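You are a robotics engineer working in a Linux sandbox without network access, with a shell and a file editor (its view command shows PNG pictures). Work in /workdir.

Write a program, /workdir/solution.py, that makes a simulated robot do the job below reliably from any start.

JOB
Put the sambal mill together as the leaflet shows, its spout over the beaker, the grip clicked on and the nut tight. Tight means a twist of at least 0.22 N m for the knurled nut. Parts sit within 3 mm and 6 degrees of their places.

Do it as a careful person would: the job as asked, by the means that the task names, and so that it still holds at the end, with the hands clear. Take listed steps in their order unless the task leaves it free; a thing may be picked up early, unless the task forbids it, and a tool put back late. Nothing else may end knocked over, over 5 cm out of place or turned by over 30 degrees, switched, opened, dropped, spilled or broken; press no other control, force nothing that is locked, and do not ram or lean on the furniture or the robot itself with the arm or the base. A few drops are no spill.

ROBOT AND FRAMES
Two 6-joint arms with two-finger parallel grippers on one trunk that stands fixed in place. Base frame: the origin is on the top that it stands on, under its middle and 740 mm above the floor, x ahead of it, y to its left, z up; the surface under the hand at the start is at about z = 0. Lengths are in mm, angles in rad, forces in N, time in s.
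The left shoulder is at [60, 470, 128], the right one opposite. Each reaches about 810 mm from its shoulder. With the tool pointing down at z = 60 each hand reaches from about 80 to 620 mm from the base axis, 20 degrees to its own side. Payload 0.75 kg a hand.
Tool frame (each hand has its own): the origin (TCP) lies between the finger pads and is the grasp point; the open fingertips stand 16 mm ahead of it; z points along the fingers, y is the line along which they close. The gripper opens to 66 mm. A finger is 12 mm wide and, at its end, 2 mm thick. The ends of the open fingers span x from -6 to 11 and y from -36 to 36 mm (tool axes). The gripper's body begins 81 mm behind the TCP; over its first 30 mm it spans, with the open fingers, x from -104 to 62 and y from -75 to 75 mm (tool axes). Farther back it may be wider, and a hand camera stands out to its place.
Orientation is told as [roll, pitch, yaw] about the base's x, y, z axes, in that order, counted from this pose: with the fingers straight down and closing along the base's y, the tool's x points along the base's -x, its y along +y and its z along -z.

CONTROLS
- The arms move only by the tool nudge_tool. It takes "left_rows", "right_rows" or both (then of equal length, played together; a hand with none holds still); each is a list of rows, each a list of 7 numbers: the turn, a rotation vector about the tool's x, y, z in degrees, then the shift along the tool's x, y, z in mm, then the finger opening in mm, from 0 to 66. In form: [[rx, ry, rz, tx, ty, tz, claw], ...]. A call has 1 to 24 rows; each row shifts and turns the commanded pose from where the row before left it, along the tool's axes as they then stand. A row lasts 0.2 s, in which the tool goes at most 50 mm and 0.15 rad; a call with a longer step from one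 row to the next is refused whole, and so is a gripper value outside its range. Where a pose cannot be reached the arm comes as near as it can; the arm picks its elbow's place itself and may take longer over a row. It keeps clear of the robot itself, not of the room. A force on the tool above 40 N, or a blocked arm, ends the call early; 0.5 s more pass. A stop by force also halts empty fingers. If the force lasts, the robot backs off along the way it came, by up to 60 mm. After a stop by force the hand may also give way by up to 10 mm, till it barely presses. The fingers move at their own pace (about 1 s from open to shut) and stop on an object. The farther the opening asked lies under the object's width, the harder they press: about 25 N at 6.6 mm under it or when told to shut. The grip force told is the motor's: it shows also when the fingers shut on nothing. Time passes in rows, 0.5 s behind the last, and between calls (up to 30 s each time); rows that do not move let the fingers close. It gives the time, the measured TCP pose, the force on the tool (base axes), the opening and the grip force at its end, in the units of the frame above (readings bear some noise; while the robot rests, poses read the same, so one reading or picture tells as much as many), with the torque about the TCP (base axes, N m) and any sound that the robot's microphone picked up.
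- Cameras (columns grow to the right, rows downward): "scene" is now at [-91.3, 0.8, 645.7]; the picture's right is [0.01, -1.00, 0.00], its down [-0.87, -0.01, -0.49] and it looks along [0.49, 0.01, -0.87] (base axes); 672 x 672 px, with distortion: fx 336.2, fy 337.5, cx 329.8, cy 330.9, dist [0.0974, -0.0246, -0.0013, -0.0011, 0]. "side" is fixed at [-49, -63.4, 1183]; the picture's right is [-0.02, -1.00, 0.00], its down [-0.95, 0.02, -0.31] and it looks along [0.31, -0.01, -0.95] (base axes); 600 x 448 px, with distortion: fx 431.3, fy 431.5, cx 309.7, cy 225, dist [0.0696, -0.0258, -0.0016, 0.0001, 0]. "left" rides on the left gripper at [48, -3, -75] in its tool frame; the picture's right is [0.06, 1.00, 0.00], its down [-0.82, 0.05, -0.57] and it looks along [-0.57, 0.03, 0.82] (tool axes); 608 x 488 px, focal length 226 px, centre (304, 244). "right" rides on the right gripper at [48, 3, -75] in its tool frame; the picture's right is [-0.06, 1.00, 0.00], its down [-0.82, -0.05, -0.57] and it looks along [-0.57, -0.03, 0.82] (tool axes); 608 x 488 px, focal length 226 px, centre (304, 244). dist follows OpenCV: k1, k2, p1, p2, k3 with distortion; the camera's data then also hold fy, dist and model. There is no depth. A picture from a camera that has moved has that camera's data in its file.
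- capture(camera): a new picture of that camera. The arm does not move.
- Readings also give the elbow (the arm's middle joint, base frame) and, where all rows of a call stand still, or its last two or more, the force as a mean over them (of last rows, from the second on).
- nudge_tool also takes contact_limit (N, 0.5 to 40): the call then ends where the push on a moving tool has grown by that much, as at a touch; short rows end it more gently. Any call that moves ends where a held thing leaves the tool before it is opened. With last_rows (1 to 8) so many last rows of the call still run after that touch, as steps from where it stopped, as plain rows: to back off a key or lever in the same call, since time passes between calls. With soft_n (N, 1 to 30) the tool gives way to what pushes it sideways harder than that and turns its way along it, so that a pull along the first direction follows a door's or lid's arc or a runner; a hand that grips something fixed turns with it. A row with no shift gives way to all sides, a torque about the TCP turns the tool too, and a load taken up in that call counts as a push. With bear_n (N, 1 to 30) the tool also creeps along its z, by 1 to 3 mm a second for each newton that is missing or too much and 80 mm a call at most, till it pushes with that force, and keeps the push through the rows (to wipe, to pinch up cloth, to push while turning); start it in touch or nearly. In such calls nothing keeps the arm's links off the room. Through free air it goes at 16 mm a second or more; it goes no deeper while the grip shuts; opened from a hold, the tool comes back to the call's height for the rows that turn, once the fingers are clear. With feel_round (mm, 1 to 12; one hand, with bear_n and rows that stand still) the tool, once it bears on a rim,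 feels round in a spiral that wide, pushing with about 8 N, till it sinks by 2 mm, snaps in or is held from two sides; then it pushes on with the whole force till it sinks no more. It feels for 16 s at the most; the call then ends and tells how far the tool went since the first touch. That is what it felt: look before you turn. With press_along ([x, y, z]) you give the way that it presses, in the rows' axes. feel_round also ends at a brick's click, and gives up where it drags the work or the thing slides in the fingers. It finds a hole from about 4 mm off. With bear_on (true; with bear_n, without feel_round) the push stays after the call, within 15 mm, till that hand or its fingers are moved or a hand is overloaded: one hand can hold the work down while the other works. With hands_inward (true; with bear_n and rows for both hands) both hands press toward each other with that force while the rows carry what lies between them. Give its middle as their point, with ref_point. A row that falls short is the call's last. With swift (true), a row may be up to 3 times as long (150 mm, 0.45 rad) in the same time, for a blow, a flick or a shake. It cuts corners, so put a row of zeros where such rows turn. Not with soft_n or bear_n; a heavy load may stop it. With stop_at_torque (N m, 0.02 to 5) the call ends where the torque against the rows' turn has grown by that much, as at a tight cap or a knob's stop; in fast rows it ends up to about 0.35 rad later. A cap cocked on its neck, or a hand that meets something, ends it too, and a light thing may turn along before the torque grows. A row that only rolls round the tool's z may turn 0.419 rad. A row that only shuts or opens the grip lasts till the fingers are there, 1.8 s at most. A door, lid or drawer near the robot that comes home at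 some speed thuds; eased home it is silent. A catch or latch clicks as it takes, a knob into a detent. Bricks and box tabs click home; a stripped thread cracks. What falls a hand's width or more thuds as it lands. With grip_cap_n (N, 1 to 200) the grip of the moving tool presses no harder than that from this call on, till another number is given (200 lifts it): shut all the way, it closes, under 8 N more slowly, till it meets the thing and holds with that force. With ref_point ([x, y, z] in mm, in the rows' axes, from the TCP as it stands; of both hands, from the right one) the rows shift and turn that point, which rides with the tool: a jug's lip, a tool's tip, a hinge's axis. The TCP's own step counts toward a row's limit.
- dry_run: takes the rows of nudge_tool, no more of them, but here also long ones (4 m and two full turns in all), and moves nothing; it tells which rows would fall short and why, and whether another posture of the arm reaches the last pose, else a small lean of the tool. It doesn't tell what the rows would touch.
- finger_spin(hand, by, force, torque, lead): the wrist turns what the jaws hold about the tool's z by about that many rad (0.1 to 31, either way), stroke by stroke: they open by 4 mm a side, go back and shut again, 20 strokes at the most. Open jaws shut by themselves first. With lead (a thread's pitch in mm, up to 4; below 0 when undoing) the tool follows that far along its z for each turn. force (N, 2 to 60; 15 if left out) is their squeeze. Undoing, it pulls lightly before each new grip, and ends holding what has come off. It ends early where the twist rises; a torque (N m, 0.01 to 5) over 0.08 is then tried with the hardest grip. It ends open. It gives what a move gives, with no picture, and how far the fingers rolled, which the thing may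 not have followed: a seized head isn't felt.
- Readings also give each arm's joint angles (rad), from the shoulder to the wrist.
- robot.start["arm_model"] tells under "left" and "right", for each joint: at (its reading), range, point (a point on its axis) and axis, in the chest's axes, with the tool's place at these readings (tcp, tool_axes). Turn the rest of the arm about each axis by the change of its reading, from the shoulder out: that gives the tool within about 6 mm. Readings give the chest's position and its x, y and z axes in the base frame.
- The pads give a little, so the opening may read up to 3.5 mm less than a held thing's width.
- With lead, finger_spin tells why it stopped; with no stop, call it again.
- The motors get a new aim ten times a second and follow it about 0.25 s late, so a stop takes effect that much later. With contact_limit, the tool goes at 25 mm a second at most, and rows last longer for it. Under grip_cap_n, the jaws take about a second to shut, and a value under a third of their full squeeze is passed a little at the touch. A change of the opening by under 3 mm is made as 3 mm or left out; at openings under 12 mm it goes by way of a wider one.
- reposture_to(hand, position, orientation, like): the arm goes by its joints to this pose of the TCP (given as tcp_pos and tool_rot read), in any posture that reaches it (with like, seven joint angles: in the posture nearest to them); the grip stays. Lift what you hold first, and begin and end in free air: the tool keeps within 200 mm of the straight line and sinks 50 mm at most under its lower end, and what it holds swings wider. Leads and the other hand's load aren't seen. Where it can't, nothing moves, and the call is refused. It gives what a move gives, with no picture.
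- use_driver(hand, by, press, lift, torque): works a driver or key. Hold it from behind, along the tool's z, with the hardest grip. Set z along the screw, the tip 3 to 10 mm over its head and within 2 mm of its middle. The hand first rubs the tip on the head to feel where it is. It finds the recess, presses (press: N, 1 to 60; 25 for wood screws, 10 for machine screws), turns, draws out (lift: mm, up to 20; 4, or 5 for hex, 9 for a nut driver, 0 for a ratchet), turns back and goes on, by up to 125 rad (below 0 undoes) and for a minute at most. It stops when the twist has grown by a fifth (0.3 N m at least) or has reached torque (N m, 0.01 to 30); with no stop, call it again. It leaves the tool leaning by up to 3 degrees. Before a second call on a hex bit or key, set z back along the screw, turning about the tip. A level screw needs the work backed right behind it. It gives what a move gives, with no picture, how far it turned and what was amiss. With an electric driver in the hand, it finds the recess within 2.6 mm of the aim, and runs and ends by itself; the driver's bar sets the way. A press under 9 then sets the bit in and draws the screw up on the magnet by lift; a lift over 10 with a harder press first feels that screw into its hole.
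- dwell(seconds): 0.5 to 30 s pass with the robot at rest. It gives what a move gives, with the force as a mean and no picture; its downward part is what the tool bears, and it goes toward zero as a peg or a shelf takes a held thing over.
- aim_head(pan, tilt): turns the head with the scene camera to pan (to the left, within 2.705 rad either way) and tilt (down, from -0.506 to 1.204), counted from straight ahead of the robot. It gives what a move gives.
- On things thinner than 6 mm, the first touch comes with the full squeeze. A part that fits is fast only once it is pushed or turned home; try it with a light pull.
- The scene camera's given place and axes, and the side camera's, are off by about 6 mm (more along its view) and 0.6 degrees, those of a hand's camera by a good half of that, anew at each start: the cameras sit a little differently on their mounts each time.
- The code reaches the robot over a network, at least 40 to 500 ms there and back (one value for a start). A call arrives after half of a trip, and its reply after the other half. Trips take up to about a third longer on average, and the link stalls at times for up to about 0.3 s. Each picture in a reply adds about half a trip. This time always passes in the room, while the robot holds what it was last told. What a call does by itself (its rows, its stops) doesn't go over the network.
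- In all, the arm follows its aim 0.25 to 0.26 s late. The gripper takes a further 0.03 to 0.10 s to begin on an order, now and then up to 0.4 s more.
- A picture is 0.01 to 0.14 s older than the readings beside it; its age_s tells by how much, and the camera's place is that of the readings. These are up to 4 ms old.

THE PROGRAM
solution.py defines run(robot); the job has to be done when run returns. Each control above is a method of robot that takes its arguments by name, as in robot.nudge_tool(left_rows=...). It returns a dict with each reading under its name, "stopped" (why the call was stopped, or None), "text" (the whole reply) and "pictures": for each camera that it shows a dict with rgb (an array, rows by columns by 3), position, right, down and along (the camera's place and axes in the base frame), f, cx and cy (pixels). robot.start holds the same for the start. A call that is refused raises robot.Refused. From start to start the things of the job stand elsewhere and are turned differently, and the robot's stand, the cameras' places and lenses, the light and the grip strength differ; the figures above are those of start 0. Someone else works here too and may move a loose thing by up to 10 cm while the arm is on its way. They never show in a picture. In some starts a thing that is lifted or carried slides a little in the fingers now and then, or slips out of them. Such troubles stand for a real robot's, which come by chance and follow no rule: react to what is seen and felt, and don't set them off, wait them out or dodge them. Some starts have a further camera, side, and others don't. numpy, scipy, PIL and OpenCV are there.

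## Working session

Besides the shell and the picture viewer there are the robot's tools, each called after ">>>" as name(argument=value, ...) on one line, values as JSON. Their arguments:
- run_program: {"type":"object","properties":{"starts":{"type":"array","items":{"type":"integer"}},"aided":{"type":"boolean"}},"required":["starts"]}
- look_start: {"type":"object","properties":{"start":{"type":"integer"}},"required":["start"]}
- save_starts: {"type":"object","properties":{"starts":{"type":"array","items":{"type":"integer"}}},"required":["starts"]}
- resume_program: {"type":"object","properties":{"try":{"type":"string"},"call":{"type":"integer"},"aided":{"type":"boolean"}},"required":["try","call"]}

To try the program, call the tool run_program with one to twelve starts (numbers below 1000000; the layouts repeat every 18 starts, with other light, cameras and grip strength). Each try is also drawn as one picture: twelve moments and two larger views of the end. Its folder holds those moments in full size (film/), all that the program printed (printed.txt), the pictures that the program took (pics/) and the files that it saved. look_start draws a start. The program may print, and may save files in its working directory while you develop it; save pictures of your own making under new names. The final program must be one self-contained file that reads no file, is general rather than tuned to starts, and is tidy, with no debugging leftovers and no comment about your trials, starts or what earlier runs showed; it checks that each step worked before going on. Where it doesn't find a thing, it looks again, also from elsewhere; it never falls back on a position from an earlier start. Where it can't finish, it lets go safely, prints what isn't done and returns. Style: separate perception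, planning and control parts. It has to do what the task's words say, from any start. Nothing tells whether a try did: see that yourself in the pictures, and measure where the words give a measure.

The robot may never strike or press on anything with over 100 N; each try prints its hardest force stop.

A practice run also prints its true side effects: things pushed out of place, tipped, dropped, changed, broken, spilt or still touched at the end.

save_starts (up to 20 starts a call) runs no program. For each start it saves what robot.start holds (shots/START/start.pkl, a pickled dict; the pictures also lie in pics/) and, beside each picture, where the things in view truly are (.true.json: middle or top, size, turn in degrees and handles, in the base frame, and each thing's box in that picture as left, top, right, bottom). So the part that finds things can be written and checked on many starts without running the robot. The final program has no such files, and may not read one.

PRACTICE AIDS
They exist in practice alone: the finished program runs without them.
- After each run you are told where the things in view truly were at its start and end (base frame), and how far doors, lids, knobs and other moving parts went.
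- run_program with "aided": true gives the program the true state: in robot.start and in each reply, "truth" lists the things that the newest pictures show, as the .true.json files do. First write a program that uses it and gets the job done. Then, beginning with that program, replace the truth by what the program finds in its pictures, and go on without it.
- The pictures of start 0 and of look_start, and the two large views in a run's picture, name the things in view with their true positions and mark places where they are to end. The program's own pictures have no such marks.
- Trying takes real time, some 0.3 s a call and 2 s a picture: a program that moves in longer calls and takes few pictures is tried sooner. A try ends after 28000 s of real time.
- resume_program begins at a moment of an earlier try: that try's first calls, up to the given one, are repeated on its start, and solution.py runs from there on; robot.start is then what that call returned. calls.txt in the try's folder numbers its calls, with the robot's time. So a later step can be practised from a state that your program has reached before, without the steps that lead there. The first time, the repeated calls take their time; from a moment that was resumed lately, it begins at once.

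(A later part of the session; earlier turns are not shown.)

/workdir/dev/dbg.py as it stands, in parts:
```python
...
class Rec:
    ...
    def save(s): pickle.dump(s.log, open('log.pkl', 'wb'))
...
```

>>> run_program(starts=[112,113,114,115,116,117,118,119,120,121,122,123], aided=false)

```text
start 112: the program ran to its end; ended at 116 s after 30 calls; force stops 0; side effects: none; picture: runs/054_start112/film.png
truly, at the start (base frame, mm): steel beaker middle [75.0, 138.0, 23.0], turned -2.0 degrees; spouted catch pan middle [326.0, 154.0, 14.0], turned -92.0 degrees; grooved bed stone middle [36.0, 225.0, 11.0], turned -76.0 degrees; brass spacer middle [37.0, 301.0, 5.0], turned -81.0 degrees; runner stone middle [247.0, -7.0, 40.0], turned 119.0 degrees; mill hopper middle [220.0, -123.0, 23.0], turned 177.0 degrees; crank arm middle [104.0, -107.0, 18.0], turned -120.0 degrees; pressure spring middle [146.0, 237.0, 9.0], turned -82.0 degrees; knurled nut middle [205.0, -408.0, 8.0], turned -39.0 degrees; wooden crank grip middle [-100.0, -205.0, 14.0], turned 77.0 degrees; leaflet middle [411.0, -148.0, 133.0], turned -91.0 degrees; tomato middle [386.0, 335.0, 25.0], turned -10.0 degrees
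truly, at the end (base frame, mm): steel beaker middle [75.0, 138.0, 23.0], turned -2.0 degrees; spouted catch pan middle [326.0, 154.0, 14.0], turned -92.0 degrees; grooved bed stone middle [36.0, 225.0, 11.0], turned -76.0 degrees; brass spacer middle [37.0, 301.0, 5.0], turned -81.0 degrees; runner stone middle [247.0, -7.0, 40.0], turned 119.0 degrees; mill hopper middle [220.0, -123.0, 23.0], turned 177.0 degrees; crank arm middle [104.0, -107.0, 18.0], turned -120.0 degrees; pressure spring middle [146.0, 237.0, 9.0], turned -82.0 degrees; knurled nut middle [205.0, -408.0, 8.0], turned -39.0 degrees; wooden crank grip middle [-100.0, -205.0, 14.0], turned 77.0 degrees; tomato middle [391.0, 450.0, 24.0], turned -90.0 degrees; tomato middle [436.0, 390.0, 25.0], turned -50.0 degrees; tomato middle [386.0, 335.0, 25.0], turned -10.0 degrees; enamel plate middle [411.0, 390.0, 8.0], turned -90.0 degrees; leaflet middle [411.0, -148.0, 133.0], turned -91.0 degrees; leaflet middle [425.0, -805.0, 133.0], turned -90.0 degrees
Stopped: the beaker's place is taken up by the robot's own body. Not done: fit the beaker, fit the pan, fit the stone, fit the spacer, fit the runner, fit the hopper, fit the crank, fit the spring, fit the nut, tighten the nut, fit the grip, click the grip on.

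start 113: the program ran to its end; ended at 1314 s after 881 calls; force stops 0; side effects: none; picture: runs/054_start113/film.png
truly, at the start (base frame, mm): steel beaker middle [320.0, 423.0, 23.0], turned -179.0 degrees; spouted catch pan middle [402.0, 174.0, 14.0], turned -126.0 degrees; grooved bed stone middle [180.0, 363.0, 11.0], turned 73.0 degrees; brass spacer middle [82.0, 115.0, 5.0], turned 81.0 degrees; runner stone middle [166.0, -150.0, 40.0], turned 83.0 degrees; mill hopper middle [289.0, -212.0, 23.0], turned 156.0 degrees; crank arm middle [58.0, -284.0, 18.0], turned -153.0 degrees; pressure spring middle [48.0, 65.0, 9.0], turned -97.0 degrees; knurled nut middle [406.0, -202.0, 8.0], turned -60.0 degrees; wooden crank grip middle [171.0, -277.0, 14.0], turned 44.0 degrees; tomato middle [536.0, 335.0, 25.0], turned -10.0 degrees; leaflet middle [572.0, -252.0, 133.0], turned -89.0 degrees
truly, at the end (base frame, mm): steel beaker middle [199.0, 31.0, 33.0], turned 75.0 degrees; spouted catch pan middle [279.0, 31.0, 84.0], turned -91.0 degrees; grooved bed stone middle [291.0, 30.0, 85.0], turned -91.0 degrees; brass spacer middle [291.0, 30.0, 92.0], turned 110.0 degrees; runner stone middle [291.0, 30.0, 137.0], turned 143.0 degrees; mill hopper middle [291.0, 31.0, 135.0], turned 132.0 degrees; crank arm middle [322.0, 6.0, 181.0], turned -38.0 degrees; pressure spring middle [291.0, 31.0, 190.0], turned -58.0 degrees; knurled nut middle [291.0, 30.0, 206.0], turned -99.0 degrees; wooden crank grip middle [358.0, -22.0, 199.0], turned -82.0 degrees; tomato middle [541.0, 450.0, 24.0], turned -90.0 degrees; tomato middle [536.0, 335.0, 25.0], turned -10.0 degrees; enamel plate middle [561.0, 390.0, 8.0], turned -90.0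 degrees; tomato middle [586.0, 390.0, 25.0], turned -50.0 degrees; leaflet middle [572.0, -252.0, 133.0], turned -89.0 degrees
Setback: the pan is not where it was.
The mill is put together.

start 114: the program ran to its end; ended at 1571 s after 907 calls; force stops 0; side effects: none; picture: runs/054_start114/film.png
truly, at the start (base frame, mm): steel beaker middle [144.0, 241.0, 23.0], turned -92.0 degrees; spouted catch pan middle [426.0, 147.0, 14.0], turned 47.0 degrees; grooved bed stone middle [277.0, 263.0, 11.0], turned 93.0 degrees; brass spacer middle [375.0, 301.0, 5.0], turned 9.0 degrees; runner stone middle [216.0, -354.0, 40.0], turned -74.0 degrees; mill hopper middle [356.0, -158.0, 23.0], turned 172.0 degrees; crank arm middle [124.0, -158.0, 18.0], turned 149.0 degrees; pressure spring middle [489.0, 324.0, 9.0], turned 15.0 degrees; knurled nut middle [230.0, -233.0, 8.0], turned -58.0 degrees; wooden crank grip middle [460.0, -259.0, 14.0], turned 33.0 degrees; leaflet middle [611.0, -268.0, 133.0], turned -89.0 degrees
truly, at the end (base frame, mm): steel beaker middle [249.0, 30.0, 33.0], turned -123.0 degrees; spouted catch pan middle [328.0, 30.0, 84.0], turned -90.0 degrees; grooved bed stone middle [341.0, 31.0, 85.0], turned 90.0 degrees; brass spacer middle [341.0, 30.0, 92.0], turned 50.0 degrees; runner stone middle [341.0, 30.0, 137.0], turned -134.0 degrees; mill hopper middle [341.0, 31.0, 135.0], turned -142.0 degrees; crank arm middle [330.0, 68.0, 181.0], turned 105.0 degrees; pressure spring middle [341.0, 29.0, 190.0], turned -49.0 degrees; knurled nut middle [341.0, 30.0, 206.0], turned -159.0 degrees; wooden crank grip middle [318.0, 112.0, 199.0], turned -149.0 degrees; tomato middle [591.0, 450.0,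 24.0], turned -90.0 degrees; leaflet middle [611.0, -268.0, 133.0], turned -89.0 degrees; tomato middle [586.0, 335.0, 25.0], turned -10.0 degrees
Setback: the runner has slipped out of the fingers.
The mill is put together.

start 115: the program ran to its end; ended at 1652 s after 958 calls; force stops 0; side effects: none; picture: runs/054_start115/film.png
truly, at the start (base frame, mm): steel beaker middle [151.0, 129.0, 23.0], turned -71.0 degrees; spouted catch pan middle [464.0, 26.0, 14.0], turned 6.0 degrees; grooved bed stone middle [54.0, 100.0, 11.0], turned -170.0 degrees; brass spacer middle [470.0, 198.0, 5.0], turned 71.0 degrees; runner stone middle [91.0, -145.0, 40.0], turned -87.0 degrees; mill hopper middle [307.0, -233.0, 23.0], turned -136.0 degrees; crank arm middle [60.0, -303.0, 18.0], turned 67.0 degrees; pressure spring middle [357.0, 100.0, 9.0], turned -119.0 degrees; knurled nut middle [406.0, -356.0, 8.0], turned -43.0 degrees; wooden crank grip middle [245.0, -115.0, 14.0], turned -96.0 degrees; tomato middle [541.0, 400.0, 24.0], turned -90.0 degrees; leaflet middle [559.0, -291.0, 133.0], turned -89.0 degrees; tomato middle [536.0, 285.0, 25.0], turned -10.0 degrees; enamel plate middle [561.0, 340.0, 8.0], turned -90.0 degrees; tomato middle [586.0, 340.0, 25.0], turned -50.0 degrees
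truly, at the end (base frame, mm): steel beaker middle [199.0, -21.0, 33.0], turned -101.0 degrees; spouted catch pan middle [278.0, -19.0, 84.0], turned -91.0 degrees; grooved bed stone middle [291.0, -20.0, 85.0], turned -89.0 degrees; brass spacer middle [291.0, -20.0, 92.0], turned 11.0 degrees; runner stone middle [291.0, -20.0, 137.0], turned -167.0 degrees; mill hopper middle [292.0, -21.0, 135.0], turned -97.0 degrees; crank arm middle [279.0, -58.0, 181.0], turned -108.0 degrees; pressure spring middle [292.0, -19.0, 190.0], turned -109.0 degrees; knurled nut middle [291.0, -20.0, 206.0], turned -11.0 degrees; wooden crank grip middle [265.0, -101.0, 199.0], turned -106.0 degrees; leaflet middle [559.0, -291.0, 133.0], turned -89.0 degrees; tomato middle [541.0, 400.0, 24.0], turned -90.0 degrees; tomato middle [536.0, 285.0, 25.0], turned -10.0 degrees; enamel plate middle [561.0, 340.0, 8.0], turned -90.0 degrees
Setback: the runner has slipped out of the fingers.
Setback: the hopper has slipped out of the fingers.
The mill is put together.

start 116: the program ran to its end; ended at 1618 s after 995 calls; force stops 0; side effects: none; picture: runs/054_start116/film.png
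truly, at the start (base frame, mm): steel beaker middle [484.0, 325.0, 23.0], turned 108.0 degrees; spouted catch pan middle [458.0, 160.0, 14.0], turned -176.0 degrees; grooved bed stone middle [174.0, 8.0, 11.0], turned -31.0 degrees; brass spacer middle [293.0, 265.0, 5.0], turned -154.0 degrees; runner stone middle [324.0, -197.0, 40.0], turned 12.0 degrees; mill hopper middle [454.0, -195.0, 23.0], turned -166.0 degrees; crank arm middle [188.0, -252.0, 18.0], turned 42.0 degrees; pressure spring middle [528.0, 30.0, 9.0], turned -143.0 degrees; knurled nut middle [378.0, -338.0, 8.0], turned 25.0 degrees; wooden crank grip middle [498.0, -76.0, 14.0], turned -12.0 degrees; leaflet middle [668.0, -252.0, 133.0], turned -88.0 degrees
truly, at the end (base frame, mm): steel beaker middle [299.0, -20.0, 33.0], turned 32.0 degrees; spouted catch pan middle [379.0, -19.0, 84.0], turned -91.0 degrees; grooved bed stone middle [391.0, -20.0, 85.0], turned -1.0 degrees; runner stone middle [391.0, -20.0, 137.0], turned -4.0 degrees; mill hopper middle [392.0, -20.0, 135.0], turned -121.0 degrees; crank arm middle [408.0, -55.0, 181.0], turned -65.0 degrees; pressure spring middle [391.0, -19.0, 190.0], turned -148.0 degrees; knurled nut middle [391.0, -20.0, 206.0], turned 59.0 degrees; wooden crank grip middle [428.0, -97.0, 199.0], turned -100.0 degrees
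Setback: the runner has slipped out of the fingers.
Setback: the crank has slipped out of the fingers.
Setback: neither arm can get at the grip.
The mill is put together.

start 117: the program ran to its end; ended at 1678 s after 926 calls; force stops 1, the hardest at 40 N; side effects: none; picture: runs/054_start117/film.png
truly, at the start (base frame, mm): steel beaker middle [315.0, 433.0, 23.0], turned 64.0 degrees; spouted catch pan middle [173.0, 160.0, 14.0], turned -68.0 degrees; grooved bed stone middle [197.0, -147.0, 11.0], turned 32.0 degrees; brass spacer middle [353.0, 233.0, 5.0], turned -155.0 degrees; runner stone middle [79.0, -101.0, 40.0], turned -98.0 degrees; mill hopper middle [373.0, 73.0, 23.0], turned 87.0 degrees; crank arm middle [61.0, -235.0, 18.0], turned -99.0 degrees; pressure spring middle [3.0, 201.0, 9.0], turned 177.0 degrees; knurled nut middle [227.0, -280.0, 8.0], turned -174.0 degrees; wooden crank grip middle [121.0, -331.0, 14.0], turned 19.0 degrees; leaflet middle [389.0, -306.0, 133.0], turned -92.0 degrees; tomato middle [441.0, 450.0, 24.0], turned -90.0 degrees; tomato middle [436.0, 335.0, 25.0], turned -10.0 degrees; tomato middle [486.0, 390.0, 25.0], turned -50.0 degrees; enamel plate middle [461.0, 390.0, 8.0], turned -90.0 degrees
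truly, at the end (base frame, mm): steel beaker middle [99.0, 29.0, 33.0], turned 65.0 degrees; spouted catch pan middle [178.0, 30.0, 84.0], turned -91.0 degrees; grooved bed stone middle [191.0, 30.0, 85.0], turned 90.0 degrees; brass spacer middle [191.0, 30.0, 92.0], turned 151.0 degrees; runner stone middle [191.0, 30.0, 137.0], turned -169.0 degrees; mill hopper middle [190.0, 30.0, 135.0], turned 64.0 degrees; crank arm middle [166.0, 60.0, 181.0], turned 129.0 degrees; pressure spring middle [191.0, 29.0, 190.0], turned 153.0 degrees; knurled nut middle [191.0, 30.0, 206.0], turned -128.0 degrees; wooden crank grip middle [137.0, 95.0, 199.0], turned -145.0 degrees; leaflet middle [389.0, -306.0, 133.0], turned -92.0 degrees; tomato middle [441.0, 450.0, 24.0], turned -90.0 degrees; tomato middle [436.0, 335.0, 25.0], turned -10.0 degrees; tomato middle [486.0, 390.0, 25.0], turned -50.0 degrees; enamel plate middle [461.0, 390.0, 8.0], turned -90.0 degrees; leaflet middle [475.0, -805.0, 133.0], turned -90.0 degrees
Setback: the grip does not sit in the fingers as it should.
The mill is put together.

start 118: the program ran to its end; ended at 1397 s after 936 calls; force stops 0; side effects: none; picture: runs/054_start118/film.png
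truly, at the start (base frame, mm): steel beaker middle [342.0, 240.0, 23.0], turned -105.0 degrees; spouted catch pan middle [247.0, 416.0, 14.0], turned -126.0 degrees; grooved bed stone middle [393.0, 417.0, 11.0], turned -162.0 degrees; brass spacer middle [432.0, 207.0, 5.0], turned 32.0 degrees; runner stone middle [394.0, -318.0, 40.0], turned 102.0 degrees; mill hopper middle [543.0, 132.0, 23.0], turned 37.0 degrees; crank arm middle [167.0, -44.0, 18.0], turned -36.0 degrees; pressure spring middle [265.0, 190.0, 9.0], turned -19.0 degrees; knurled nut middle [298.0, -232.0, 8.0], turned -104.0 degrees; wooden crank grip middle [429.0, -95.0, 14.0], turned 55.0 degrees; leaflet middle [598.0, -226.0, 133.0], turned -99.0 degrees
truly, at the end (base frame, mm): steel beaker middle [298.0, 81.0, 33.0], turned -137.0 degrees; spouted catch pan middle [379.0, 81.0, 84.0], turned -90.0 degrees; grooved bed stone middle [391.0, 81.0, 85.0], turned 90.0 degrees; brass spacer middle [391.0, 80.0, 92.0], turned -1.0 degrees; runner stone middle [391.0, 80.0, 137.0], turned 113.0 degrees; mill hopper middle [391.0, 80.0, 135.0], turned 28.0 degrees; crank arm middle [415.0, 111.0, 181.0], turned 52.0 degrees; pressure spring middle [390.0, 80.0, 190.0], turned -13.0 degrees; knurled nut middle [391.0, 80.0, 206.0], turned -90.0 degrees; wooden crank grip middle [443.0, 147.0, 199.0], turned 82.0 degrees
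The mill is put together.

start 119: the program ran to its end; ended at 1403 s after 914 calls; force stops 0; side effects: none; picture: runs/054_start119/film.png
truly, at the start (base frame, mm): steel beaker middle [351.0, 320.0, 23.0], turned 72.0 degrees; spouted catch pan middle [341.0, 161.0, 14.0], turned 180.0 degrees; grooved bed stone middle [183.0, 244.0, 11.0], turned 26.0 degrees; brass spacer middle [447.0, 262.0, 5.0], turned 19.0 degrees; runner stone middle [387.0, -183.0, 40.0], turned -20.0 degrees; mill hopper middle [481.0, 1.0, 23.0], turned -85.0 degrees; crank arm middle [313.0, -416.0, 18.0], turned 38.0 degrees; pressure spring middle [457.0, 93.0, 9.0], turned 62.0 degrees; knurled nut middle [171.0, -184.0, 8.0], turned 92.0 degrees; wooden crank grip middle [277.0, -141.0, 14.0], turned -22.0 degrees; leaflet middle [661.0, -281.0, 133.0], turned -91.0 degrees
truly, at the end (base frame, mm): steel beaker middle [300.0, -19.0, 33.0], turned -5.0 degrees; spouted catch pan middle [379.0, -20.0, 84.0], turned -89.0 degrees; grooved bed stone middle [391.0, -20.0, 85.0], turned 90.0 degrees; brass spacer middle [391.0, -20.0, 92.0], turned -43.0 degrees; runner stone middle [391.0, -20.0, 137.0], turned -38.0 degrees; mill hopper middle [391.0, -21.0, 135.0], turned -88.0 degrees; crank arm middle [355.0, -35.0, 181.0], turned -159.0 degrees; pressure spring middle [392.0, -20.0, 190.0], turned 72.0 degrees; knurled nut middle [391.0, -20.0, 206.0], turned 95.0 degrees; wooden crank grip middle [312.0, -51.0, 199.0], turned -78.0 degrees
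Setback: the pan is not where it was.
The mill is put together.

start 120: the program ran to its end; ended at 1648 s after 937 calls; force stops 0; side effects: none; picture: runs/054_start120/film.png
truly, at the start (base frame, mm): steel beaker middle [44.0, 127.0, 23.0], turned 116.0 degrees; spouted catch pan middle [295.0, 233.0, 14.0], turned 75.0 degrees; grooved bed stone middle [166.0, 284.0, 11.0], turned -87.0 degrees; brass spacer middle [72.0, 276.0, 5.0], turned 107.0 degrees; runner stone middle [333.0, -97.0, 40.0], turned -174.0 degrees; mill hopper middle [40.0, -221.0, 23.0], turned 170.0 degrees; crank arm middle [185.0, -113.0, 18.0], turned -63.0 degrees; pressure spring middle [304.0, 348.0, 9.0], turned -15.0 degrees; knurled nut middle [259.0, -242.0, 8.0], turned -63.0 degrees; wooden crank grip middle [312.0, -394.0, 14.0], turned -159.0 degrees; leaflet middle [518.0, -216.0, 133.0], turned -90.0 degrees; tomato middle [486.0, 335.0, 25.0], turned -10.0 degrees
truly, at the end (base frame, mm): steel beaker middle [150.0, 29.0, 33.0], turned 117.0 degrees; spouted catch pan middle [229.0, 30.0, 84.0], turned -88.0 degrees; grooved bed stone middle [241.0, 30.0, 85.0], turned 91.0 degrees; brass spacer middle [241.0, 30.0, 92.0], turned 78.0 degrees; runner stone middle [241.0, 30.0, 137.0], turned 146.0 degrees; mill hopper middle [241.0, 31.0, 135.0], turned -149.0 degrees; crank arm middle [238.0, -9.0, 181.0], turned -95.0 degrees; pressure spring middle [242.0, 31.0, 190.0], turned -115.0 degrees; knurled nut middle [241.0, 30.0, 206.0], turned -148.0 degrees; wooden crank grip middle [234.0, -55.0, 199.0], turned -47.0 degrees; tomato middle [491.0, 450.0, 24.0], turned -90.0 degrees; tomato middle [486.0, 335.0, 25.0], turned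 -10.0 degrees; enamel plate middle [511.0, 390.0, 8.0], turned -90.0 degrees; tomato middle [536.0, 390.0, 25.0], turned -50.0 degrees; leaflet middle [518.0, -216.0, 133.0], turned -90.0 degrees
The mill is put together.

start 121: the program ran to its end; ended at 1529 s after 859 calls; force stops 0; side effects: none; picture: runs/054_start121/film.png
truly, at the start (base frame, mm): steel beaker middle [264.0, 370.0, 23.0], turned 49.0 degrees; spouted catch pan middle [376.0, 152.0, 14.0], turned -26.0 degrees; grooved bed stone middle [198.0, 222.0, 11.0], turned 103.0 degrees; brass spacer middle [505.0, 228.0, 5.0], turned 74.0 degrees; runner stone middle [388.0, -400.0, 40.0], turned 112.0 degrees; mill hopper middle [434.0, -188.0, 23.0], turned 8.0 degrees; crank arm middle [201.0, -177.0, 18.0], turned -173.0 degrees; pressure spring middle [85.0, 24.0, 9.0], turned 46.0 degrees; knurled nut middle [420.0, -302.0, 8.0], turned 118.0 degrees; wooden crank grip middle [294.0, -390.0, 14.0], turned 91.0 degrees; leaflet middle [625.0, -270.0, 133.0], turned -90.0 degrees
truly, at the end (base frame, mm): steel beaker middle [250.0, -21.0, 33.0], turned -41.0 degrees; spouted catch pan middle [328.0, -20.0, 84.0], turned -90.0 degrees; grooved bed stone middle [341.0, -20.0, 85.0], turned 180.0 degrees; brass spacer middle [341.0, -20.0, 92.0], turned 27.0 degrees; runner stone middle [341.0, -20.0, 137.0], turned -152.0 degrees; mill hopper middle [341.0, -20.0, 135.0], turned 6.0 degrees; crank arm middle [306.0, -38.0, 181.0], turned -154.0 degrees; pressure spring middle [342.0, -20.0, 190.0], turned 98.0 degrees; knurled nut middle [341.0, -20.0, 206.0], turned 62.0 degrees; wooden crank grip middle [265.0, -58.0, 199.0], turned -159.0 degrees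; tomato middle [591.0, 400.0, 24.0], turned -90.0 degrees
The mill is put together.

start 122: the program ran to its end; ended at 1689 s after 963 calls; force stops 0; side effects: none; picture: runs/054_start122/film.png
truly, at the start (base frame, mm): steel beaker middle [181.0, 379.0, 23.0], turned 124.0 degrees; spouted catch pan middle [363.0, 485.0, 14.0], turned 101.0 degrees; grooved bed stone middle [326.0, 364.0, 11.0], turned 95.0 degrees; brass spacer middle [141.0, 122.0, 5.0], turned 143.0 degrees; runner stone middle [111.0, -84.0, 40.0], turned -19.0 degrees; mill hopper middle [336.0, -231.0, 23.0], turned 132.0 degrees; crank arm middle [170.0, -199.0, 18.0], turned -169.0 degrees; pressure spring middle [257.0, 422.0, 9.0], turned -4.0 degrees; knurled nut middle [338.0, -41.0, 8.0], turned -20.0 degrees; wooden crank grip middle [140.0, 45.0, 14.0], turned 76.0 degrees; tomato middle [536.0, 385.0, 25.0], turned -10.0 degrees; tomato middle [541.0, 500.0, 24.0], turned -90.0 degrees; enamel plate middle [561.0, 440.0, 8.0], turned -90.0 degrees; tomato middle [586.0, 440.0, 25.0], turned -50.0 degrees; paper rice parcel middle [366.0, -795.0, 24.0], turned -90.0 degrees
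truly, at the end (base frame, mm): steel beaker middle [199.0, 81.0, 33.0], turned 35.0 degrees; spouted catch pan middle [279.0, 80.0, 84.0], turned -90.0 degrees; grooved bed stone middle [291.0, 80.0, 85.0], turned 0.0 degrees; brass spacer middle [291.0, 80.0, 92.0], turned 129.0 degrees; runner stone middle [291.0, 80.0, 137.0], turned 14.0 degrees; mill hopper middle [292.0, 81.0, 135.0], turned -171.0 degrees; crank arm middle [280.0, 42.0, 181.0], turned -107.0 degrees; pressure spring middle [292.0, 80.0, 190.0], turned 10.0 degrees; knurled nut middle [291.0, 80.0, 206.0], turned -92.0 degrees; wooden crank grip middle [266.0, -1.0, 199.0], turned -64.0 degrees; tomato middle [541.0, 500.0, 24.0], turned -90.0 degrees; tomato middle [536.0, 385.0, 25.0], turned -10.0 degrees; enamel plate middle [561.0, 440.0, 8.0], turned -90.0 degrees; tomato middle [586.0, 440.0, 25.0], turned -50.0 degrees; paper rice parcel middle [366.0, -795.0, 24.0], turned -90.0 degrees
The mill is put together.

start 123: the program ran to its end; ended at 1489 s after 889 calls; force stops 0; side effects: none; picture: runs/054_start123/film.png
truly, at the start (base frame, mm): steel beaker middle [213.0, 297.0, 23.0], turned 93.0 degrees; spouted catch pan middle [376.0, 305.0, 14.0], turned 79.0 degrees; grooved bed stone middle [368.0, 439.0, 11.0], turned 34.0 degrees; brass spacer middle [151.0, 217.0, 5.0], turned -87.0 degrees; runner stone middle [49.0, 119.0, 40.0], turned 174.0 degrees; mill hopper middle [283.0, -72.0, 23.0], turned 34.0 degrees; crank arm middle [67.0, -182.0, 18.0], turned -147.0 degrees; pressure spring middle [127.0, 355.0, 9.0], turned 104.0 degrees; knurled nut middle [394.0, 93.0, 8.0], turned 57.0 degrees; wooden crank grip middle [343.0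, -186.0, 14.0], turned -146.0 degrees; tomato middle [536.0, 385.0, 25.0], turned -10.0 degrees; tomato middle [541.0, 500.0, 24.0], turned -90.0 degrees; tomato middle [586.0, 440.0, 25.0], turned -50.0 degrees; enamel plate middle [561.0, 440.0, 8.0], turned -90.0 degrees; leaflet middle [536.0, -195.0, 133.0], turned -96.0 degrees; paper rice parcel middle [366.0, -795.0, 24.0], turned -90.0 degrees
truly, at the end (base frame, mm): steel beaker middle [200.0, 81.0, 33.0], turned 78.0 degrees; spouted catch pan middle [278.0, 80.0, 84.0], turned -90.0 degrees; grooved bed stone middle [291.0, 80.0, 85.0], turned 0.0 degrees; brass spacer middle [292.0, 80.0, 92.0], turned 11.0 degrees; runner stone middle [291.0, 80.0, 137.0], turned -104.0 degrees; mill hopper middle [292.0, 80.0, 135.0], turned 47.0 degrees; crank arm middle [281.0, 42.0, 181.0], turned -105.0 degrees; pressure spring middle [292.0, 81.0, 190.0], turned -19.0 degrees; knurled nut middle [291.0, 80.0, 206.0], turned 30.0 degrees; wooden crank grip middle [270.0, -2.0, 199.0], turned -164.0 degrees; tomato middle [541.0, 500.0, 24.0], turned -90.0 degrees; tomato middle [536.0, 385.0, 25.0], turned -10.0 degrees; enamel plate middle [561.0, 440.0, 8.0], turned -90.0 degrees; tomato middle [586.0, 440.0, 25.0], turned -50.0 degrees; paper rice parcel middle [366.0, -795.0, 24.0], turned -90.0 degrees; leaflet middle [536.0, -195.0, 133.0], turned -96.0 degrees
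Setback: the spacer is not where it was.
The mill is put together.
```

```bash
cd /workdir/runs; ls 054_start117/film; cat 054_start117/printed.txt; ls 054_start117/pics | grep png | tail -32 | tr '\n' ' '; grep -v "nudge_tool$\|capture$" 054_start117/calls.txt | head; python - <<'E'
from PIL import Image, ImageDraw
import glob,os
fs=sorted(glob.glob('054_start117/pics/*.png'),key=lambda f:int(os.path.basename(f).split('_')[0]))[-20:]
W=Image.new('RGB',(1600,1040))
for i,f in enumerate(fs):
    m=Image.open(f).convert('RGB').resize((320,260)); ImageDraw.Draw(m).text((3,3),os.path.basename(f),fill=(255,0,255)); W.paste(m,((i%5)*320,(i//5)*260))
W.save('/workdir/v/a.png')
E
```

```text
00_0s.png
01_52s.png
02_118s.png
03_202s.png
04_308s.png
05_469s.png
06_657s.png
07_794s.png
08_929s.png
09_1144s.png
10_1472s.png
11_1678s.png
Setback: the grip does not sit in the fingers as it should.
The mill is put together.
477_left.png 479_left.png 506_left.png 510_scene.png 512_right.png 515_right.png 526_right.png 529_right.png 531_right.png 546_right.png 551_right.png 555_left.png 828_left.png 830_scene.png 832_right.png 835_right.png 846_right.png 864_left.png 866_scene.png 868_right.png 871_right.png 883_right.png 905_left.png 908_scene.png 911_right.png 914_right.png 925_right.png 928_right.png 930_right.png 951_right.png 957_right.png 963_left.png 808 1459.8 s reposture_to
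```

View /workdir/v/a.png

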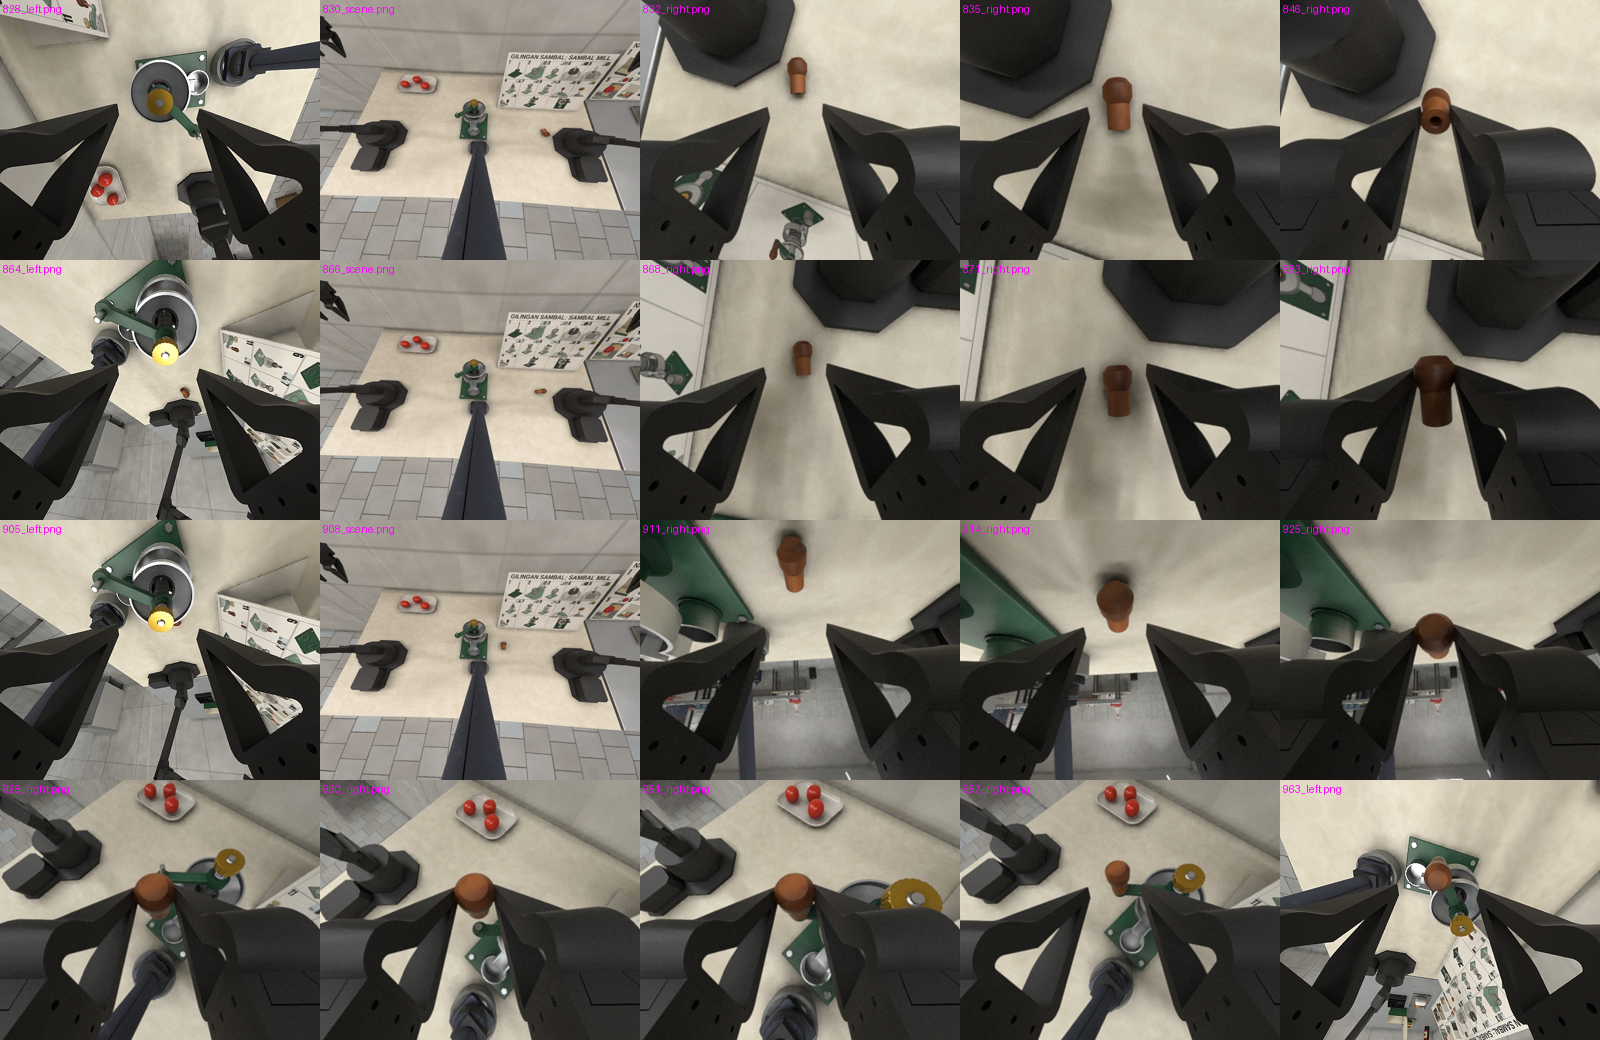

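```bash
cd /workdir/runs; awk 'NR>1{printf "%s:%.1f%s ", $1, $2-p, ($4=="nudge_tool"?"":"("$4")")} {p=$2}' 054_start117/calls.txt | tr ' ' '\n' | sed -n 745,925p | tr '\n' ' '; echo; cat > /workdir/solution.py <<'E'
def run(robot):
    print(robot.start.get('stopped'), robot.start['text'][:1500])
E
```

```text
746:1.6 747:2.3 748:1.4 749:1.9 750:1.5 751:1.5 752:1.5 753:1.6 754:1.6 755:2.7 756:1.5 757:1.7 758:1.6 759:1.4 760:1.5 761:1.4 762:1.7 763:2.6 764:1.5 765:1.8 766:1.6 767:1.6 768:1.7 769:1.4 770:1.7 771:2.7 772:2.1 773:2.0 774:0.3(capture) 775:6.5 776:0.4(capture) 777:4.9 778:0.3(capture) 779:2.6 780:1.6 781:0.4(capture) 782:1.9 783:1.7 784:1.5 785:1.3 786:1.3 787:1.3 788:1.2 789:1.3 790:2.0 791:2.7 792:0.3(capture) 793:1.8 794:5.3 795:1.8 796:1.9 797:1.9 798:1.7 799:1.7 800:1.4 801:1.3 802:1.3 803:1.5 804:1.5 805:2.1 806:2.2 807:4.4 808:1.1(reposture_to) 809:4.7 810:0.3(capture) 811:6.7 812:0.4(capture) 813:6.3 814:0.4(capture) 815:2.6 816:1.7 817:0.3(capture) 818:1.8 819:1.7 820:1.4 821:1.3 822:1.3 823:1.2 824:1.3 825:1.2 826:2.0 827:2.6 828:1.3 829:0.3(capture) 830:4.1 831:1.8 832:1.9 833:1.8 834:1.7 835:1.5 836:1.2 837:1.3 838:1.4 839:1.2 840:1.3 841:1.2 842:1.2 843:1.3 844:1.3 845:1.6 846:2.6 847:1.3 848:5.8 849:1.9 850:4.7 851:0.4(capture) 852:6.8 853:0.4(capture) 854:6.4 855:1.9 856:0.4(capture) 857:2.8 858:1.7 859:0.3(capture) 860:2.0 861:1.6 862:1.5 863:1.5 864:1.3 865:1.3 866:1.3 867:1.9 868:2.7 869:1.3 870:0.3(capture) 871:5.7 872:1.5 873:0.4(capture) 874:4.5 875:0.4(capture) 876:2.2 877:1.5 878:1.5 879:1.5 880:1.4 881:1.3 882:1.2 883:1.3 884:1.3 885:1.3 886:1.2 887:1.3 888:1.5 889:1.4 890:1.2 891:1.2 892:1.3 893:1.3 894:1.2 895:1.3 896:0.3(capture) 897:1.9 898:2.5 899:2.1 900:1.4 901:1.7 902:0.4(capture) 903:6.6 904:2.9 905:4.0 906:1.5 907:0.3(capture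) 908:3.8 909:1.6 910:1.6 911:1.3 912:1.3 913:1.3 914:1.2 915:1.5 916:1.3 917:1.4 918:1.5 919:1.1 920:1.1 921:1.2 922:1.9 923:1.2 924:1.8 925:1.6 926:3.9 
```

>>> resume_program(try="054_start117", call=807, aided=true)

```text
start 117: the program ran to its end; ended at 1459 s after 0 calls; force stops 1, the hardest at 40 N; side effects: none; picture: runs/055_start117/film.png
truly, at the start (base frame, mm): steel beaker middle [315.0, 433.0, 23.0], turned 64.0 degrees; spouted catch pan middle [173.0, 160.0, 14.0], turned -68.0 degrees; grooved bed stone middle [197.0, -147.0, 11.0], turned 32.0 degrees; brass spacer middle [353.0, 233.0, 5.0], turned -155.0 degrees; runner stone middle [79.0, -101.0, 40.0], turned -98.0 degrees; mill hopper middle [373.0, 73.0, 23.0], turned 87.0 degrees; crank arm middle [61.0, -235.0, 18.0], turned -99.0 degrees; pressure spring middle [3.0, 201.0, 9.0], turned 177.0 degrees; knurled nut middle [227.0, -280.0, 8.0], turned -174.0 degrees; wooden crank grip middle [121.0, -331.0, 14.0], turned 19.0 degrees; leaflet middle [389.0, -306.0, 133.0], turned -92.0 degrees; tomato middle [441.0, 450.0, 24.0], turned -90.0 degrees; tomato middle [436.0, 335.0, 25.0], turned -10.0 degrees; tomato middle [486.0, 390.0, 25.0], turned -50.0 degrees; enamel plate middle [461.0, 390.0, 8.0], turned -90.0 degrees
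truly, at the end (base frame, mm): steel beaker middle [99.0, 29.0, 33.0], turned 65.0 degrees; spouted catch pan middle [178.0, 30.0, 84.0], turned -91.0 degrees; grooved bed stone middle [191.0, 30.0, 85.0], turned 90.0 degrees; brass spacer middle [191.0, 30.0, 92.0], turned 151.0 degrees; runner stone middle [191.0, 30.0, 137.0], turned -169.0 degrees; mill hopper middle [190.0, 30.0, 135.0], turned 64.0 degrees; crank arm middle [166.0, 60.0, 181.0], turned 129.0 degrees; pressure spring middle [191.0, 29.0, 190.0], turned 153.0 degrees; knurled nut middle [191.0, 30.0, 206.0], turned -128.0 degrees; wooden crank grip middle [130.0, -310.0, 14.0], turned 56.0 degrees; leaflet middle [389.0, -306.0, 133.0], turned -92.0 degrees; tomato middle [441.0, 450.0, 24.0], turned -90.0 degrees; tomato middle [436.0, 335.0, 25.0], turned -10.0 degrees; tomato middle [486.0, 390.0, 25.0], turned -50.0 degrees; enamel plate middle [461.0, 390.0, 8.0], turned -90.0 degrees; leaflet middle [475.0, -805.0, 133.0], turned -90.0 degrees
None time_s: 1458.7
left_tcp_pos: [300.3, 482.1, 332.3]
left_tool_rot: [-0.011, 0.0, 0.063]
left_contact_force: [-0.9, 0.7, 1.7]
left_torque: [-0.01, 0.0, 0.01]
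left_gripper_width: 66.0
left_grip_force: 0.1
left_joint angles: [-0.059, -0.333, 0.0, 1.56, 0.01, 1.915, 0.007]
left_elbow: [18.1, 468.0, 431.1]
right_tcp_pos: [289.1, -474.8, 318.9]
right_tool_rot: [0.028, 0.017, 0.007]
right_contact_force: [4.2, 1.8, 3.5]
right_torque: [-0.01, 0.06, -0.1]
right_gripper_width: 37.0
right_grip_force: 0.1
right_joint angles: [-0.045, -0.372, 0.0, 1.641, 0.03, 1.892, -0.044]
right_elbow: [7.1, -468.0, 429.0]
right joints allow a turn about the tool's z of: [2.967, -2.967]
chest position: [0.0, 0.1, 128.1]
chest axes: [[1.0, 0.0, 0.0], [0.0, 1.0, 0.0], [0.0, 0.0, 1.0]]
head pan, tilt: [0.061, 1.201]
stops so far: 1, the hardest at 40 N
```

>>> resume_program(try="054_start117", call=792, aided=true)

```text
start 117: the program ran to its end; ended at 1427 s after 0 calls; force stops 0; side effects: mill knob is still touched; picture: runs/056_start117/film.png
truly, at the start (base frame, mm): steel beaker middle [315.0, 433.0, 23.0], turned 64.0 degrees; spouted catch pan middle [173.0, 160.0, 14.0], turned -68.0 degrees; grooved bed stone middle [197.0, -147.0, 11.0], turned 32.0 degrees; brass spacer middle [353.0, 233.0, 5.0], turned -155.0 degrees; runner stone middle [79.0, -101.0, 40.0], turned -98.0 degrees; mill hopper middle [373.0, 73.0, 23.0], turned 87.0 degrees; crank arm middle [61.0, -235.0, 18.0], turned -99.0 degrees; pressure spring middle [3.0, 201.0, 9.0], turned 177.0 degrees; knurled nut middle [227.0, -280.0, 8.0], turned -174.0 degrees; wooden crank grip middle [121.0, -331.0, 14.0], turned 19.0 degrees; leaflet middle [389.0, -306.0, 133.0], turned -92.0 degrees; tomato middle [441.0, 450.0, 24.0], turned -90.0 degrees; tomato middle [436.0, 335.0, 25.0], turned -10.0 degrees; tomato middle [486.0, 390.0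, 25.0], turned -50.0 degrees; enamel plate middle [461.0, 390.0, 8.0], turned -90.0 degrees
truly, at the end (base frame, mm): steel beaker middle [99.0, 29.0, 33.0], turned 65.0 degrees; spouted catch pan middle [178.0, 30.0, 84.0], turned -91.0 degrees; grooved bed stone middle [191.0, 30.0, 85.0], turned 90.0 degrees; brass spacer middle [191.0, 30.0, 92.0], turned 151.0 degrees; runner stone middle [191.0, 30.0, 137.0], turned -169.0 degrees; mill hopper middle [190.0, 30.0, 135.0], turned 64.0 degrees; crank arm middle [166.0, 60.0, 181.0], turned 129.0 degrees; pressure spring middle [191.0, 29.0, 190.0], turned 153.0 degrees; knurled nut middle [191.0, 30.0, 206.0], turned -128.0 degrees; wooden crank grip middle [122.0, -333.0, 59.0], turned -142.0 degrees; leaflet middle [389.0, -306.0, 133.0], turned -92.0 degrees; tomato middle [441.0, 450.0, 24.0], turned -90.0 degrees; tomato middle [436.0, 335.0, 25.0], turned -10.0 degrees; tomato middle [486.0, 390.0, 25.0], turned -50.0 degrees; enamel plate middle [461.0, 390.0, 8.0], turned -90.0 degrees
None taken
```

```bash
cd /workdir/runs; cp ../dev/clean_054.py ../solution.py; python - <<'E'
from PIL import Image, ImageDraw
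import glob,os
fs=sorted(glob.glob('054_start116/pics/*.png'),key=lambda f:int(os.path.basename(f).split('_')[0]))[-20:]
W=Image.new('RGB',(1600,1040))
for i,f in enumerate(fs):
    m=Image.open(f).convert('RGB').resize((320,260)); ImageDraw.Draw(m).text((3,3),os.path.basename(f),fill=(255,0,255)); W.paste(m,((i%5)*320,(i//5)*260))
W.save('/workdir/v/a.png')
E
```

```text
(no output)
```

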